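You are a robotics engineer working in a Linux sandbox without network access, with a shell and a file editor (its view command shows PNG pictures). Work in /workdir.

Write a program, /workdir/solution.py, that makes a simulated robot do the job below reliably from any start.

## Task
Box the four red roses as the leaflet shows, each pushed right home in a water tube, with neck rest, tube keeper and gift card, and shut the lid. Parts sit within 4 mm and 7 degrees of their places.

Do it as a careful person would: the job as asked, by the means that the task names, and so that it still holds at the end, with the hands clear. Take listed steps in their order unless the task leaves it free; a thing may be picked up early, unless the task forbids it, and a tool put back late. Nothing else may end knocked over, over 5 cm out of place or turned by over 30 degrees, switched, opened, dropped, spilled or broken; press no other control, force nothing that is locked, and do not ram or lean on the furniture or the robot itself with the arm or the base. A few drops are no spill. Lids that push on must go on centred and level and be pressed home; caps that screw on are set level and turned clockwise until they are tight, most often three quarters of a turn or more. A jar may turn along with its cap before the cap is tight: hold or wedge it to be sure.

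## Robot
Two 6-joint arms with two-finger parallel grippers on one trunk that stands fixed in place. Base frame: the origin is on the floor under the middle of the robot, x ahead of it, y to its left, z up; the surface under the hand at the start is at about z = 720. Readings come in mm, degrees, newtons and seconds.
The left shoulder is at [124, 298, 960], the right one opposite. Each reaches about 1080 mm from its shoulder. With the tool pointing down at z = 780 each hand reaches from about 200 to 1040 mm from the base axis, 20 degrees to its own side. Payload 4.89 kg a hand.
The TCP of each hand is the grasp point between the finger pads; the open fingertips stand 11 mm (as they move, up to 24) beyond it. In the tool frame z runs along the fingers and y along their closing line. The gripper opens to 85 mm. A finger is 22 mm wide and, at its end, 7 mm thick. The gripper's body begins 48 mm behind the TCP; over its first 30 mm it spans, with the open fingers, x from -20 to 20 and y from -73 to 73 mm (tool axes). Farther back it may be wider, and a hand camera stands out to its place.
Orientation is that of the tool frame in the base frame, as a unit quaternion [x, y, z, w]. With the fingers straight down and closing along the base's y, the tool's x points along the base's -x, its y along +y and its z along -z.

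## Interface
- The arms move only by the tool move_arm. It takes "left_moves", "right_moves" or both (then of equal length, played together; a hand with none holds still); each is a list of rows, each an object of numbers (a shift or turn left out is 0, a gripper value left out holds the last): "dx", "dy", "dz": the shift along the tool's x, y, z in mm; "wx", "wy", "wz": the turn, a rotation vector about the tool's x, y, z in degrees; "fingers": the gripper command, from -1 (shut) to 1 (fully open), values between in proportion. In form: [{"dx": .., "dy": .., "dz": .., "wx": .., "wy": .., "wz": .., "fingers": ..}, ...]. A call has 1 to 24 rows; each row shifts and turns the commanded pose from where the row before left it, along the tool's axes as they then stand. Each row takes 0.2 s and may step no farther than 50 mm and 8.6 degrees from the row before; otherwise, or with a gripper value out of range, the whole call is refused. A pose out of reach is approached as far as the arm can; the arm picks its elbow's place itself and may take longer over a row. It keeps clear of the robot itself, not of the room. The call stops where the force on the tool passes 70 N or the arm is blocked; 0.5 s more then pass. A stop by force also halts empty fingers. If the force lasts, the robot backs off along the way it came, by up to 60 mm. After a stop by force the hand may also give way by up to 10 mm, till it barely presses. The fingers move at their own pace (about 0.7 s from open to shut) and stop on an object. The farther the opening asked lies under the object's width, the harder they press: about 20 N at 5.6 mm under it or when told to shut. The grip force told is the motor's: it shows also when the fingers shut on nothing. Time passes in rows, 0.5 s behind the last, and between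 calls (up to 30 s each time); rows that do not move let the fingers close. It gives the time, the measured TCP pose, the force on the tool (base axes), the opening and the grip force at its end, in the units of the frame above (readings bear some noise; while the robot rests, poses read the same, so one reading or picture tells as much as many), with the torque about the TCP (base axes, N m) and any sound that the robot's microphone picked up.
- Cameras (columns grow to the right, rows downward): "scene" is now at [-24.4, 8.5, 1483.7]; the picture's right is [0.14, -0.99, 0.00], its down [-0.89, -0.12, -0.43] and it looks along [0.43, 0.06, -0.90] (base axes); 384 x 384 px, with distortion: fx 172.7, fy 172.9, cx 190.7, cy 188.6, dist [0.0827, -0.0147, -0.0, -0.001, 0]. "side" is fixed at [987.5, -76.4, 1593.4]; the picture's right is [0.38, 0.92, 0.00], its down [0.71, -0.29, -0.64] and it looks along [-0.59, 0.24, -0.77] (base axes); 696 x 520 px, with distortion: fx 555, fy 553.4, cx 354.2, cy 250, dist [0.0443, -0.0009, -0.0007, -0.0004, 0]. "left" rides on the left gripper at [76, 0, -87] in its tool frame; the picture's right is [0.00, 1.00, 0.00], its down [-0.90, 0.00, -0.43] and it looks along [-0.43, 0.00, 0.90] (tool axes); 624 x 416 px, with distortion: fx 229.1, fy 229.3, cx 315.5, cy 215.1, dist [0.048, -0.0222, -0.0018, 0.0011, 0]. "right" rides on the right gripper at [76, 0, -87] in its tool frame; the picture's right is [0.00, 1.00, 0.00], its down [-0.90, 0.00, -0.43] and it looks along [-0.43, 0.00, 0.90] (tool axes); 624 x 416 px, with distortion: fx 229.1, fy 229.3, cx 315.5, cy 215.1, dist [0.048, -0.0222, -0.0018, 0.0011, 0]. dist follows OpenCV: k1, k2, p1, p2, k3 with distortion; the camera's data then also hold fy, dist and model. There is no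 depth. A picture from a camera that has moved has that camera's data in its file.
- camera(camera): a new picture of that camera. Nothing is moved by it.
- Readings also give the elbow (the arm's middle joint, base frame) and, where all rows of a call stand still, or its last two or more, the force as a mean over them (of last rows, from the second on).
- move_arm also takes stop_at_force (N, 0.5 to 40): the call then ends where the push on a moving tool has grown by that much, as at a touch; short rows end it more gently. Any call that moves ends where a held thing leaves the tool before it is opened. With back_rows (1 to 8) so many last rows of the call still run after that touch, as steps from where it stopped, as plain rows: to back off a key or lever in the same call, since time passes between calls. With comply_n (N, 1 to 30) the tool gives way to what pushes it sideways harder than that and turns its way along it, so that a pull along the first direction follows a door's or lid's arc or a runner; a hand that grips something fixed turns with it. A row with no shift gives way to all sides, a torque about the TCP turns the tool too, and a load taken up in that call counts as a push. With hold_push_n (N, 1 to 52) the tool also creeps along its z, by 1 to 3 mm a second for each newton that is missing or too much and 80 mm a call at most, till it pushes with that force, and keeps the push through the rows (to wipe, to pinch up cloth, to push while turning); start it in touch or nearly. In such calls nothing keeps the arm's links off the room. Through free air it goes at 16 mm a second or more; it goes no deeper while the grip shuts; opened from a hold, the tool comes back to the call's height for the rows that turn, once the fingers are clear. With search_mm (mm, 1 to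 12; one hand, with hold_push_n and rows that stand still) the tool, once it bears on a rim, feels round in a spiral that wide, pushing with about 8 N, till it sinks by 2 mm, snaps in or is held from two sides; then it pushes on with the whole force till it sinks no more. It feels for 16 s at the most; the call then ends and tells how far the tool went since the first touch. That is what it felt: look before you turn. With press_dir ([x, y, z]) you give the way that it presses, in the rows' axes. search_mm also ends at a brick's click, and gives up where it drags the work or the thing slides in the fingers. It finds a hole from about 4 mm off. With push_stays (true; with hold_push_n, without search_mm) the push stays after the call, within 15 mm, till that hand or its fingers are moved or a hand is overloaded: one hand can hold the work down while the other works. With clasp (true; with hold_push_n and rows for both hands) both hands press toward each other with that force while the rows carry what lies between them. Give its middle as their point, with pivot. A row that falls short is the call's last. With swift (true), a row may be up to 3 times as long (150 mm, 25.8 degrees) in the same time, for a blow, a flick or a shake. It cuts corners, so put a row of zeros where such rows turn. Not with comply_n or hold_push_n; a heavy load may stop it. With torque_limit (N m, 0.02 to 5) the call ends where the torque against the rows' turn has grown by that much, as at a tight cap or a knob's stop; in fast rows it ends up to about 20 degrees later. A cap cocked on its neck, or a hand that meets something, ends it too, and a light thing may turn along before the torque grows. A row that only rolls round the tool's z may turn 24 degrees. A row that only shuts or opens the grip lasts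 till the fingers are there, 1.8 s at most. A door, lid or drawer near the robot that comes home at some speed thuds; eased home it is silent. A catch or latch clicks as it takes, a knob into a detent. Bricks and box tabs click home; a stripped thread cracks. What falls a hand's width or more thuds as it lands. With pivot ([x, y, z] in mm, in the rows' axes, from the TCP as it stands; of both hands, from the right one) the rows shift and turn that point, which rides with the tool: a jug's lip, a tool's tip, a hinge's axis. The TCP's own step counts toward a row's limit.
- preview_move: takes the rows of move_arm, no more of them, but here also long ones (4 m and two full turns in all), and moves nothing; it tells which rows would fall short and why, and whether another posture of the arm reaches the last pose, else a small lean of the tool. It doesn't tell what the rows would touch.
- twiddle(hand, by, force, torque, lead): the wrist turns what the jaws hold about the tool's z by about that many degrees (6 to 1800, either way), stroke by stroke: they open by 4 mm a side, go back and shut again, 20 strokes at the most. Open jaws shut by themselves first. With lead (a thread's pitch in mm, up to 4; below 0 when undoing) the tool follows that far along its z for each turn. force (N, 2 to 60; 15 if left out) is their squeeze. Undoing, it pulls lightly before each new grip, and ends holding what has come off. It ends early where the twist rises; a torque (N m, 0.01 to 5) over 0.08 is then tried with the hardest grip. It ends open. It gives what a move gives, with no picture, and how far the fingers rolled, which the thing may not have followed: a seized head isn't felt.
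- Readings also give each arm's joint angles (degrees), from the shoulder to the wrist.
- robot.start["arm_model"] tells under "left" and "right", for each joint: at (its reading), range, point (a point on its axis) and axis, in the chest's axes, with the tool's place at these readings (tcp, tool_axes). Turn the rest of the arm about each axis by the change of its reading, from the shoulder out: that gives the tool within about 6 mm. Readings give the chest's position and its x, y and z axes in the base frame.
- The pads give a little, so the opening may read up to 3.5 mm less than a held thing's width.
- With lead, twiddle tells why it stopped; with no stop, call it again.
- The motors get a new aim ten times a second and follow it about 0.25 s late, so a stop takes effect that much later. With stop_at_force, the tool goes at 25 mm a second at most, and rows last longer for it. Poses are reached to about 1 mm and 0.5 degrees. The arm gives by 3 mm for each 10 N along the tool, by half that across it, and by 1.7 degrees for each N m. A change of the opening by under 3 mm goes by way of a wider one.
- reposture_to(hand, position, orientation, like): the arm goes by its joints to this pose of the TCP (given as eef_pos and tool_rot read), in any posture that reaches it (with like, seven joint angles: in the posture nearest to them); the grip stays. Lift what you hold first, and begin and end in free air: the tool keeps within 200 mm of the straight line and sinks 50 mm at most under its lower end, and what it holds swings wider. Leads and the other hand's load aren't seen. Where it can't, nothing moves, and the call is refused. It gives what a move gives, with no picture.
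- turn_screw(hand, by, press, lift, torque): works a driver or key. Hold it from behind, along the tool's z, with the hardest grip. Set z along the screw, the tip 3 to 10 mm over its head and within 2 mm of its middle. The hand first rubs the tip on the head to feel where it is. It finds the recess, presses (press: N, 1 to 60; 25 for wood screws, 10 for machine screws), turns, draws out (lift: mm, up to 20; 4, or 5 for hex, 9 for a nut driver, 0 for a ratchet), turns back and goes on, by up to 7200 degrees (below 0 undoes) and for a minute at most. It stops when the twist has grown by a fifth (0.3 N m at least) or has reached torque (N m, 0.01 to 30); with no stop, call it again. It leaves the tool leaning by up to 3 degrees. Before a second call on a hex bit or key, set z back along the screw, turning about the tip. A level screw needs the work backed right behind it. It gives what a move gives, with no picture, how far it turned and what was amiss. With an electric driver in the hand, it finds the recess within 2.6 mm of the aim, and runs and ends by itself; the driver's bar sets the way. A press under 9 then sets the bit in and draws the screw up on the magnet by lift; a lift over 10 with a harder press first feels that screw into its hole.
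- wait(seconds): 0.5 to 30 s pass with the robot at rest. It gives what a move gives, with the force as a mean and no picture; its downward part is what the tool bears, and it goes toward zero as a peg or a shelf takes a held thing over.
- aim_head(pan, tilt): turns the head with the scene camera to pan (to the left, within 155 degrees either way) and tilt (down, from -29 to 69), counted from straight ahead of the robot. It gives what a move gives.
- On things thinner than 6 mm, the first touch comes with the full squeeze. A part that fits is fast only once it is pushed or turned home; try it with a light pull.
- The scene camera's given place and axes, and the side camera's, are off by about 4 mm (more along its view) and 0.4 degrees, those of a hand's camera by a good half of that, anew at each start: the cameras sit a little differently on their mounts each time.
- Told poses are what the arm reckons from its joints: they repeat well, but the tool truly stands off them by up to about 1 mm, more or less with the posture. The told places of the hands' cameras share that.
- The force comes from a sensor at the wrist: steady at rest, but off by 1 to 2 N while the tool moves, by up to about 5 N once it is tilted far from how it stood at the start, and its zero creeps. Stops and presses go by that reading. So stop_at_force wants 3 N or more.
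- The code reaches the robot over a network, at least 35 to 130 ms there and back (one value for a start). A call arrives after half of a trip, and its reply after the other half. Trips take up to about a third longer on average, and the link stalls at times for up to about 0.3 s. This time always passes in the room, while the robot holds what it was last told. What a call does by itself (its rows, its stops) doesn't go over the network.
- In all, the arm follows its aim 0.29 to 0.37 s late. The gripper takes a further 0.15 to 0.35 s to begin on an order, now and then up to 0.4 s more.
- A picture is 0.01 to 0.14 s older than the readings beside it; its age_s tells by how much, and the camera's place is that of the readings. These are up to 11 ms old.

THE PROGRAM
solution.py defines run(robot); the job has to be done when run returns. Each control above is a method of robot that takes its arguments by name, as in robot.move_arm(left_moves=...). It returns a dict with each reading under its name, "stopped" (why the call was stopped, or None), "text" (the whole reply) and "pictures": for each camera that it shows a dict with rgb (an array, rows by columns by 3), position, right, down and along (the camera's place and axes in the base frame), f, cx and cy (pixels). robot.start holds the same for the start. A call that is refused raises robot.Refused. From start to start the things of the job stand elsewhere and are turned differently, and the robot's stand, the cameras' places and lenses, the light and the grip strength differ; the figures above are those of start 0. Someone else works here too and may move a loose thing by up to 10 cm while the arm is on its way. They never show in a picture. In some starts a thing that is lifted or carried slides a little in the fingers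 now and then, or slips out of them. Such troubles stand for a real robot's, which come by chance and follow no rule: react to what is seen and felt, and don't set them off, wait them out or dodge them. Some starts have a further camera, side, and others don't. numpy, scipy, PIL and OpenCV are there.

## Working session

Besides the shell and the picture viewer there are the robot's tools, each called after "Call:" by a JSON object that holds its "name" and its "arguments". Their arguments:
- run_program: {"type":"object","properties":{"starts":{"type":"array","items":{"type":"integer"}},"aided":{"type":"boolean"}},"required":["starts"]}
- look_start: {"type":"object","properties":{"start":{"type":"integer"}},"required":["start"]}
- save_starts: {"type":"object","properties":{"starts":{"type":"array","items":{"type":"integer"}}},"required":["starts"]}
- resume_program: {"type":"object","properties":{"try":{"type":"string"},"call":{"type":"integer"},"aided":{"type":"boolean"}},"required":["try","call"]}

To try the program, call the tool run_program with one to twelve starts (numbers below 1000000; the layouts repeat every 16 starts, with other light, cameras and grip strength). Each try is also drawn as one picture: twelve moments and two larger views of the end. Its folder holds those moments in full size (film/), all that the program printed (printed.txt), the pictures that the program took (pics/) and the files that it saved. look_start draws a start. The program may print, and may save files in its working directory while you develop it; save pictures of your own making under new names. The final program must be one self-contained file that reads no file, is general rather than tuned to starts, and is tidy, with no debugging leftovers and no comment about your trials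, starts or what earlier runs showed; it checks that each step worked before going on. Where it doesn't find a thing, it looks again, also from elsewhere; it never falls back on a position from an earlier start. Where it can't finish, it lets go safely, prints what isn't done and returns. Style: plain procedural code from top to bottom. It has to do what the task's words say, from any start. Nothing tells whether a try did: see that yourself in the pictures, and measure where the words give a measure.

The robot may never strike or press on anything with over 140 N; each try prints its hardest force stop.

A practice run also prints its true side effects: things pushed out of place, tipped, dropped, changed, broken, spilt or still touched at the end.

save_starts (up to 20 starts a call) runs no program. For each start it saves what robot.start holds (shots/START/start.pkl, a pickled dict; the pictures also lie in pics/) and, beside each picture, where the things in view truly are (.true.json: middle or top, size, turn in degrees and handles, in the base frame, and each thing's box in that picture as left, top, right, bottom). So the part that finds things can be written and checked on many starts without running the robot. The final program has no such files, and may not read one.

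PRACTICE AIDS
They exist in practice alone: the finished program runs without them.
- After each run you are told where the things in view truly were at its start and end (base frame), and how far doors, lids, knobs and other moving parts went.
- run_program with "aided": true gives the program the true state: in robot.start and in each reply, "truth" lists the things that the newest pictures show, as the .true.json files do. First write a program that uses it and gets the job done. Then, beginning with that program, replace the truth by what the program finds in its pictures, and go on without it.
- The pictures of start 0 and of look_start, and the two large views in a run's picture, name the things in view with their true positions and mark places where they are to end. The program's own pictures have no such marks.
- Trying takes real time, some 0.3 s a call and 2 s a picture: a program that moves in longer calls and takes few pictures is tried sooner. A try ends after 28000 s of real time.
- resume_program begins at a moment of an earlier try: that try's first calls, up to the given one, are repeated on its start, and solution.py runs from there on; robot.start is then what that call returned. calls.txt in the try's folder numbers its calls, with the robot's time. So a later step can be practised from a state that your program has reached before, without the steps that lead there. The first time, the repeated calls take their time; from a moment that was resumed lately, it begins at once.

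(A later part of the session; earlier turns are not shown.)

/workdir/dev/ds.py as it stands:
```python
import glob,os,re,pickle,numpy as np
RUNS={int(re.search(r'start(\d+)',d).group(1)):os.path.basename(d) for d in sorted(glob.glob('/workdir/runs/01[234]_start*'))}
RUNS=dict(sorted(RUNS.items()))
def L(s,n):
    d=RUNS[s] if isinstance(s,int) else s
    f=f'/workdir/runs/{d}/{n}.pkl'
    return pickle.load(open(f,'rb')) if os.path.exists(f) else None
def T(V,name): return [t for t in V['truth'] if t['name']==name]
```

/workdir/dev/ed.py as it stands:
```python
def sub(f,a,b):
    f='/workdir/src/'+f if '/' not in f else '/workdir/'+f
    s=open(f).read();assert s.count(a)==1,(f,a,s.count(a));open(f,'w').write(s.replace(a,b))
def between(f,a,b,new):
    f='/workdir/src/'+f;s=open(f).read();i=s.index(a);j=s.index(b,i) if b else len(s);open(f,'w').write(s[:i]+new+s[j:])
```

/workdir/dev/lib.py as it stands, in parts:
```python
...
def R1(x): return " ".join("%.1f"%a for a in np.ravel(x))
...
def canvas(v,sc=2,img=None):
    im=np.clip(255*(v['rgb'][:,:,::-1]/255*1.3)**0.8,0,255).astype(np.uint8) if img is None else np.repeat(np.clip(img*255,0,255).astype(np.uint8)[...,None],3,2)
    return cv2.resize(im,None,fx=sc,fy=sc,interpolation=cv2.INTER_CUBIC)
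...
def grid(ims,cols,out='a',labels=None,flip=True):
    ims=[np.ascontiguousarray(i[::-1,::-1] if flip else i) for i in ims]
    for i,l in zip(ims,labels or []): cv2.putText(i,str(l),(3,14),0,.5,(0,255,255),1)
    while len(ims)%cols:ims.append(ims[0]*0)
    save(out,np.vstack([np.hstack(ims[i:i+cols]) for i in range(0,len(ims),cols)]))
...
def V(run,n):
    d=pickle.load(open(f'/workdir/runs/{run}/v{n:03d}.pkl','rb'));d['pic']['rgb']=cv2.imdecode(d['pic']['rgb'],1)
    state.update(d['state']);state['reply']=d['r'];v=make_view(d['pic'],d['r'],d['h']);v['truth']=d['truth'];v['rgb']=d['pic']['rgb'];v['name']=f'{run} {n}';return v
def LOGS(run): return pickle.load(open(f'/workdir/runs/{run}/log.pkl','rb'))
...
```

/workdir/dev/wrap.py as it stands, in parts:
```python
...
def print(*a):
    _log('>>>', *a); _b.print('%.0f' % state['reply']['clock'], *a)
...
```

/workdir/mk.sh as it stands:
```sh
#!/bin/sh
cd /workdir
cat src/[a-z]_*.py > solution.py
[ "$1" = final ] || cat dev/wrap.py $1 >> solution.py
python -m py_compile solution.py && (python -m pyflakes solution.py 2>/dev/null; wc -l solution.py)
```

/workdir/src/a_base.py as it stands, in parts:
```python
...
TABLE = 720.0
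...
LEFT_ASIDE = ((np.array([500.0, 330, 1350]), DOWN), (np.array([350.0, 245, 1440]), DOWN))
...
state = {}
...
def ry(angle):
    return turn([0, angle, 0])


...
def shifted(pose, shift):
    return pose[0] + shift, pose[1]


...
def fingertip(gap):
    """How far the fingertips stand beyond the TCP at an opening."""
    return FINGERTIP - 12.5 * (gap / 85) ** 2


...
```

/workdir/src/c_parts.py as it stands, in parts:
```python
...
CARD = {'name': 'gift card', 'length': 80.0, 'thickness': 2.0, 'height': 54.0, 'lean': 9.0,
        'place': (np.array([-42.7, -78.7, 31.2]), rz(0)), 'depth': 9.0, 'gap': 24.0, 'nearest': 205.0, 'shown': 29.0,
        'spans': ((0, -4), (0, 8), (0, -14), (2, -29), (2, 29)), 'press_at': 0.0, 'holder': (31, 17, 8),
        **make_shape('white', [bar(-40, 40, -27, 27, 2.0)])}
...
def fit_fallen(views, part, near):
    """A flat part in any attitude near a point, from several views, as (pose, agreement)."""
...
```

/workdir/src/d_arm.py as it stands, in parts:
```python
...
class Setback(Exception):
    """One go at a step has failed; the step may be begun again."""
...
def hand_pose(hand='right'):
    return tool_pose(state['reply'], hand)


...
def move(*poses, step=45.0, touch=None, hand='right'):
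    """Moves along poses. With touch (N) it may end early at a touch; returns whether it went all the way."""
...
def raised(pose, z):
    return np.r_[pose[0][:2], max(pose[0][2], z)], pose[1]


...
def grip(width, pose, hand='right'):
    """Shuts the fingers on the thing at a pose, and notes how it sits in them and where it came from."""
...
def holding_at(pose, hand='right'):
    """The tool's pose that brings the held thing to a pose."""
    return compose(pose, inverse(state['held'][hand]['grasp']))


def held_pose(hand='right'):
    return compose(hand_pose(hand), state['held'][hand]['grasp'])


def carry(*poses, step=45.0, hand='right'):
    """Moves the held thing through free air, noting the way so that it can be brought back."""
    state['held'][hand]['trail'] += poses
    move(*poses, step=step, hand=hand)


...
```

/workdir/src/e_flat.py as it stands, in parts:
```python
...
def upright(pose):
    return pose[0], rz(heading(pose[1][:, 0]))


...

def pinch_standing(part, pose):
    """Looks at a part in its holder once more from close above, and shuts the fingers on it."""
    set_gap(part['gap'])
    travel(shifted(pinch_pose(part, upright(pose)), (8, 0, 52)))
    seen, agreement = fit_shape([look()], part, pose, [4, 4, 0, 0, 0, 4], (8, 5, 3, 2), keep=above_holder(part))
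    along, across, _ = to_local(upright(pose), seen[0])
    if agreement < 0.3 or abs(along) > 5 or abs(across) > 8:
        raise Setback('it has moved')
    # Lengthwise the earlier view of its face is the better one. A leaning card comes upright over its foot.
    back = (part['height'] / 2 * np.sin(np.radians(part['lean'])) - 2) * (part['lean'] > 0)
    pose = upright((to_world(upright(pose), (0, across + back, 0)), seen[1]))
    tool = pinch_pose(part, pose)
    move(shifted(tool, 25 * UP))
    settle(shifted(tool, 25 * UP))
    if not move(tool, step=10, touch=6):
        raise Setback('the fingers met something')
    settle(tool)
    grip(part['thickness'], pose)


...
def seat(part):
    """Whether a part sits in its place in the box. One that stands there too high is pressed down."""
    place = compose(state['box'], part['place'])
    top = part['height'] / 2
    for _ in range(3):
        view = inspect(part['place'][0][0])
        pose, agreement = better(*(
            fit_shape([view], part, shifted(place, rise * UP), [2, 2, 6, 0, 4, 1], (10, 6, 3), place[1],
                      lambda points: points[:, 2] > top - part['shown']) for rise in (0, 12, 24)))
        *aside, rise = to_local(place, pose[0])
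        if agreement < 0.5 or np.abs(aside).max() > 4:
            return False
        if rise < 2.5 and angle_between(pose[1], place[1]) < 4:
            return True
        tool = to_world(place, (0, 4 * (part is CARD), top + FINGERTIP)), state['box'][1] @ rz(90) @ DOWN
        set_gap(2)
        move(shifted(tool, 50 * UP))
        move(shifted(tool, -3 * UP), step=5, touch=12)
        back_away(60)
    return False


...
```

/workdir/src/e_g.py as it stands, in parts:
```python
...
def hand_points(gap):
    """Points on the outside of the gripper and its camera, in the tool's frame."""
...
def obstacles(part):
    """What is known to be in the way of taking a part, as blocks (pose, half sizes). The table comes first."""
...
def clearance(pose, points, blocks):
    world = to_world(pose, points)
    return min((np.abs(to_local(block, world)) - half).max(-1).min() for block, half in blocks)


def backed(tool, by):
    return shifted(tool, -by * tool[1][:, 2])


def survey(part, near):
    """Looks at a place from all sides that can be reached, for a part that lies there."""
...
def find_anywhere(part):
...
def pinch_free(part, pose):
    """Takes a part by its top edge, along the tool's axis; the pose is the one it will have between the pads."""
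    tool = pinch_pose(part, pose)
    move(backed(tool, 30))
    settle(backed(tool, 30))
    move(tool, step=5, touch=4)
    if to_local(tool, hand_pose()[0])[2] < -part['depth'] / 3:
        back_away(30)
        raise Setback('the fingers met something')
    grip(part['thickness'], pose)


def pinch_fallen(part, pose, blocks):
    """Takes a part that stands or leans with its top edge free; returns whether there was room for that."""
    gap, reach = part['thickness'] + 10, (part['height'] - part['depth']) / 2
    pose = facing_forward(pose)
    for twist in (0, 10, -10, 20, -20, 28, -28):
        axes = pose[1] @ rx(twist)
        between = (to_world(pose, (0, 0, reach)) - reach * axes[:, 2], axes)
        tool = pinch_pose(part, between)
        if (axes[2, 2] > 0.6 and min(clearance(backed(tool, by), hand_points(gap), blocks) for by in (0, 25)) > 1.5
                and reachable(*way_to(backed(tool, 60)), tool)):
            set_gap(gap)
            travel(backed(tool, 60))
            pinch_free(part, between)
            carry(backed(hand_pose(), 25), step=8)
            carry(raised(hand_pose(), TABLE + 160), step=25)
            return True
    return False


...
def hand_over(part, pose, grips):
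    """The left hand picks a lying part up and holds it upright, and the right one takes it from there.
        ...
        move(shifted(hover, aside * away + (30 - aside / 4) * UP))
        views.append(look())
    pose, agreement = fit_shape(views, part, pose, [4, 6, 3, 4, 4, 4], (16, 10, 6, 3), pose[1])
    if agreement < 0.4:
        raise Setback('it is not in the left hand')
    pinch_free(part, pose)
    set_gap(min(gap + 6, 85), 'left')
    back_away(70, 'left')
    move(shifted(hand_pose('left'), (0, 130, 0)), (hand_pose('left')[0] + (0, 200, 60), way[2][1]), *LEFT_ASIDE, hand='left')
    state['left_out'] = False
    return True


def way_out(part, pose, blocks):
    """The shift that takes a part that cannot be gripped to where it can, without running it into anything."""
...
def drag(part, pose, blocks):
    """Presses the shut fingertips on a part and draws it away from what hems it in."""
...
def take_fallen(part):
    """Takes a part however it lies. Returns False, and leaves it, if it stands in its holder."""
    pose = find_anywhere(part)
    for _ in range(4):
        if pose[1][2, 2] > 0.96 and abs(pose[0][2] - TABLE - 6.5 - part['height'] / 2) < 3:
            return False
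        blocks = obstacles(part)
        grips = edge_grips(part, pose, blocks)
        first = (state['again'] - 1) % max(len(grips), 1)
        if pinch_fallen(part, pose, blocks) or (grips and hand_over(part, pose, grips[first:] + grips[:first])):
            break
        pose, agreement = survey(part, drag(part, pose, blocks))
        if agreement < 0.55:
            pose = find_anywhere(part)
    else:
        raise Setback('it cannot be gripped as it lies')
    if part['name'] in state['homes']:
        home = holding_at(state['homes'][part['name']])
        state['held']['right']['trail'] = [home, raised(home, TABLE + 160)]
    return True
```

```bash
cd /workdir/dev && cat > e25.py <<'E'
from lib import *
run='023_start13'
L_=LOGS(run)
for i in range(76,104):
    l=L_[i]
    if 'drag' in l[2]: print(i,l[0],'%.1f'%l[1],l[2],R1(l[3][0]),R1(l[3][1][:,2]*10),l[6])
vs=[V(run,n) for n in (18,19,20,21)]
for t in vs[0]['truth']: print(t['name'],t['centre'],t.get('yaw'),t.get('tilt'),t.get('size'))
pose,q=fit_fallen(vs,CARD,np.array([t['centre'] for t in vs[0]['truth'] if t['name']=='gift card'][0],float))
print(pose,q)
blocks=obstacles(CARD);part=CARD
print(state['homes'])
into = -pose[1][:, 1] * np.sign(pose[1][2, 1])
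for lean in (0,15,-15):
  for axis, aside in part['spans']:
    width = part['height' if axis else 'length'];gap = min(width + 12, 85)
    for closing in (pose[1][:, axis], -pose[1][:, axis]):
        axes = np.c_[np.cross(closing, into), closing, into] @ ry(lean)
        tool = backed((pose[0] + aside * pose[1][:, 2 - axis], axes), fingertip(gap))
        c=[min(clearance(backed(tool,by),hand_points(gap),[b]) for by in (4,25)) for b in blocks]
        print(lean,axis,aside,'%.2f %.2f'%(axes[2,2],axes[0,0]),np.argmin(c),'%.1f'%min(c))
print(way_out(CARD,pose,blocks))
grid([canvas(v,1) for v in vs],2)
E
python e25.py
```

```text
76 move_arm 121.5 take_fallen/drag/set_gap/play/play 240.5 -145.7 890.2 0.9 0.0 -10.0 None
77 move_arm 126.3 take_fallen/drag/move/move/play/play 288.2 -141.2 796.4 0.0 0.0 -10.0 None
78 move_arm 129.9 take_fallen/drag/move/move/play/play 287.7 -141.6 758.9 0.0 0.0 -10.0 stopped in row 15 (right hand): the force on the tool changed by as much as was asked; the commanded pose now lies on the row's line, as far along as the tool got
79 move_arm 132.5 take_fallen/drag/play/play 288.1 -107.1 752.5 0.0 -0.0 -10.0 None
80 move_arm 134.2 take_fallen/drag/move/move/play/play 287.4 -107.1 812.2 0.0 0.0 -10.0 None
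95 move_arm 162.9 take_fallen/drag/set_gap/play/play 241.2 -113.7 890.3 0.8 0.0 -10.0 None
96 move_arm 166.8 take_fallen/drag/move/move/play/play 289.1 -132.7 795.5 0.0 -0.0 -10.0 None
97 move_arm 170.5 take_fallen/drag/move/move/play/play 289.6 -132.5 758.2 0.0 -0.0 -10.0 stopped in row 15 (right hand): the force on the tool changed by as much as was asked; the commanded pose now lies on the row's line, as far along as the tool got
98 move_arm 172.4 take_fallen/drag/play/play 289.5 -112.9 753.7 0.0 -0.0 -10.0 None
99 move_arm 174.2 take_fallen/drag/move/move/play/play 289.9 -112.8 813.7 0.0 -0.0 -10.0 None
long rose box [421.0, -31.0, 752.0] -87.0 0 [366.0, 168.0, 64.0]
neck rest [251.0, 66.0, 745.0] -93.0 0 [160.0, 6.0, 38.0]
tube keeper [287.0, 64.0, 753.0] -93.0 0 [160.0, 6.0, 54.0]
gift card [290.0, -132.0, 730.0] -48.0 70 [80.0, 2.0, 54.0]
water tube [372.0, 229.0, 766.0] -95.0 0 [21.0, 21.0, 77.0]
water tube [418.0, 225.0, 766.0] -95.0 0 [21.0, 21.0, 77.0]
water tube [464.0, 221.0, 766.0] -95.0 0 [21.0, 21.0, 77.0]
water tube [510.0, 217.0, 766.0] -95.0 0 [21.0, 21.0, 77.0]
long red rose [332.0, -264.0, 733.0] 0.0 86 [46.0, 46.0, 334.0]
short red rose [297.0, -307.0, 734.0] 0.0 85 [46.0, 46.0, 264.0]
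long red rose [332.0, -350.0, 733.0] 0.0 86 [46.0, 46.0, 334.0]
short red rose [297.0, -393.0, 734.0] 0.0 85 [46.0, 46.0, 264.0]
card holder [248.0, -166.0, 728.0] -109.0 0 [60.0, 36.0, 16.0]
rose box lid [538.0, -24.0, 863.0] None None None
slotted block [269.0, 65.0, 729.0] -93.0 0 [120.0, 67.0, 18.0]
rose box leaflet [652.0, -132.0, 853.0] -86.0 0 [420.0, 193.0, 265.0]
(array([ 289.26, -132.64,  731.6 ]), array([[ 0.66,  0.27, -0.7 ],
       [-0.75,  0.23, -0.62],
       [-0.01,  0.93,  0.36]])) 0.9646739130434783
{'gift card': (array([ 246.72, -170.01,  753.  ]), array([[-0.37,  0.93,  0.  ],
       [-0.93, -0.37,  0.  ],
       [-0.  , -0.  ,  1.  ]])), 'neck rest': (array([249.96,  65.55, 745.  ]), array([[-0.06,  1.  ,  0.  ],
       [-1.  , -0.06,  0.  ],
       [ 0.  ,  0.  ,  1.  ]])), 'tube keeper': (array([286.25,  63.68, 753.  ]), array([[-0.06,  1.  ,  0.  ],
       [-1.  , -0.06,  0.  ],
       [ 0.  ,  0.  ,  1.  ]]))}
0 0 -4 -0.93 0.70 5 -2.0
0 0 -4 -0.93 -0.70 5 -2.0
0 0 8 -0.93 0.70 5 -1.0
0 0 8 -0.93 -0.70 5 -1.0
0 0 -14 -0.93 0.70 5 -2.0
0 0 -14 -0.93 -0.70 5 -2.0
0 2 -29 -0.93 0.66 5 -1.7
0 2 -29 -0.93 -0.66 5 -1.7
0 2 29 -0.93 0.66 5 -2.0
0 2 29 -0.93 -0.66 5 -2.0
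15 0 -4 -0.99 0.75 5 -1.6
15 0 -4 -0.81 -0.61 5 -1.9
15 0 8 -0.99 0.75 5 0.4
15 0 8 -0.81 -0.61 5 -2.0
15 0 -14 -0.99 0.75 5 -2.0
15 0 -14 -0.81 -0.61 5 -2.0
15 2 -29 -0.90 0.71 5 -0.5
15 2 -29 -0.90 -0.57 5 -1.9
15 2 29 -0.90 0.71 5 -2.0
15 2 29 -0.90 -0.57 5 -2.0
-15 0 -4 -0.81 0.61 5 -1.9
-15 0 -4 -0.99 -0.75 5 -1.6
-15 0 8 -0.81 0.61 5 -2.0
-15 0 8 -0.99 -0.75 5 0.4
-15 0 -14 -0.81 0.61 5 -2.0
-15 0 -14 -0.99 -0.75 5 -2.0
-15 2 -29 -0.90 0.57 5 -1.9
-15 2 -29 -0.90 -0.71 5 -0.5
-15 2 29 -0.90 0.57 5 -2.0
-15 2 29 -0.90 -0.71 5 -2.0
[ 0. 20.  0.]
```

View /workdir/pics/a.png

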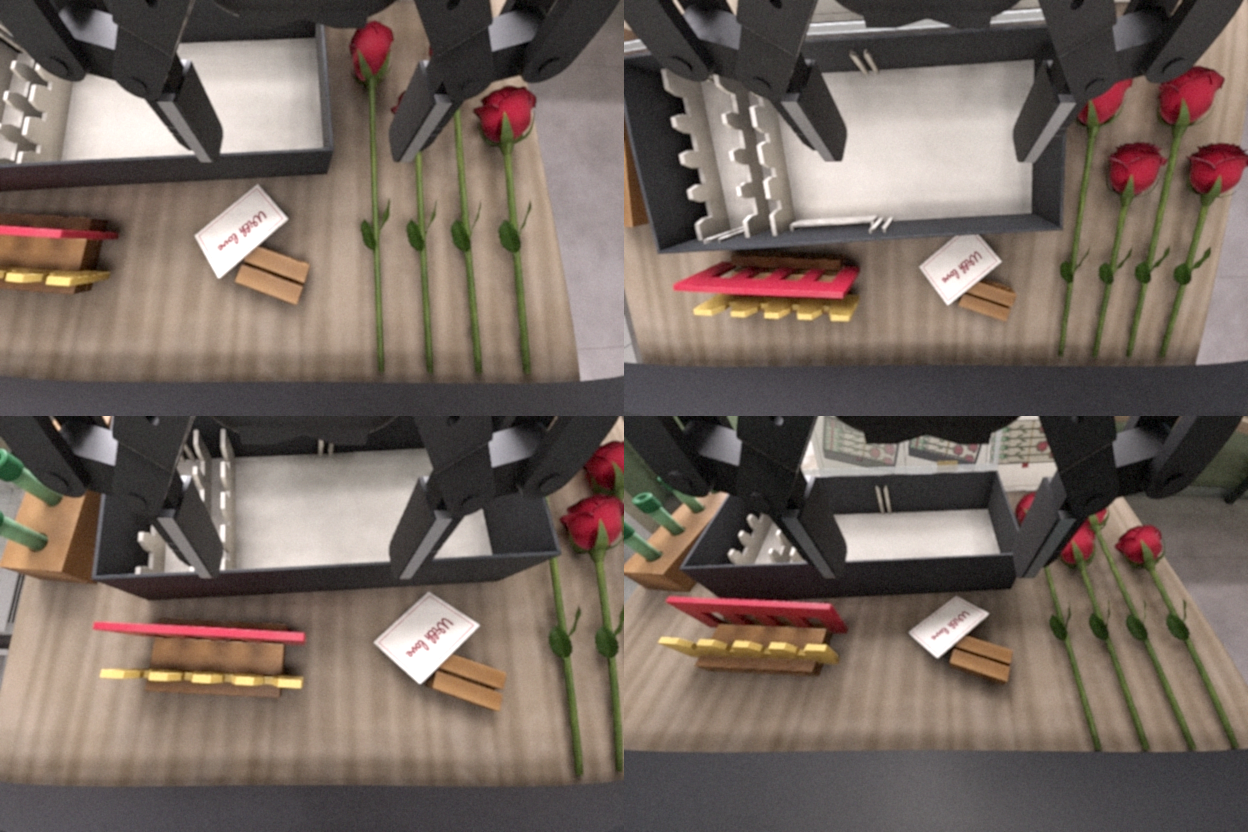

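```bash
cd /workdir/dev && cat > p1.py <<'E'
from ed import *
sub('e_g.py',"""    grip(part['thickness'], pose)


def pinch_fallen""","""    grip(part['thickness'], pose)
    if part['name'] in state['homes']:
        home = holding_at(state['homes'][part['name']])
        state['held']['right']['trail'] = [home, raised(home, TABLE + 160)]


def pinch_fallen""")
sub('e_g.py',"""            carry(backed(hand_pose(), 25), step=8)
            carry(raised(hand_pose(), TABLE + 160), step=25)
""","""            move(backed(hand_pose(), 25), step=8)
            carry(raised(hand_pose(), TABLE + 160), step=25)
""")
between('e_g.py',"    move(shifted(hand_pose('left'), (0, 130, 0))","    state['left_out'] = False\n    return True","""    move(shifted(hand_pose(), (0, -260, 0)))
    move(*way[:0:-1], *LEFT_ASIDE, hand='left')
""")
between('e_g.py',"        if pinch_fallen(part, pose, blocks) or",None,"""        if pinch_fallen(part, pose, blocks) or (grips and hand_over(part, pose, grips[first:] + grips[:first])):
            return True
        pose, agreement = survey(part, drag(part, pose, blocks))
        if agreement < 0.55:
            pose = find_anywhere(part)
    raise Setback('it cannot be gripped as it lies')
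""")
sub('e_flat.py',"if agreement < 0.5 or np.abs(aside).max() > 4:","if agreement < 0.55 or np.abs(aside).max() > 4:")
sub('e_flat.py',"""    pinch_standing(part, pose)
    state['homes'][part['name']] = held_pose()
""","""    state['homes'][part['name']] = upright(pose)
    pinch_standing(part, pose)
    state['homes'][part['name']] = held_pose()
""")
E
python p1.py && cd .. && ./mk.sh
```

```text
1605 solution.py
```

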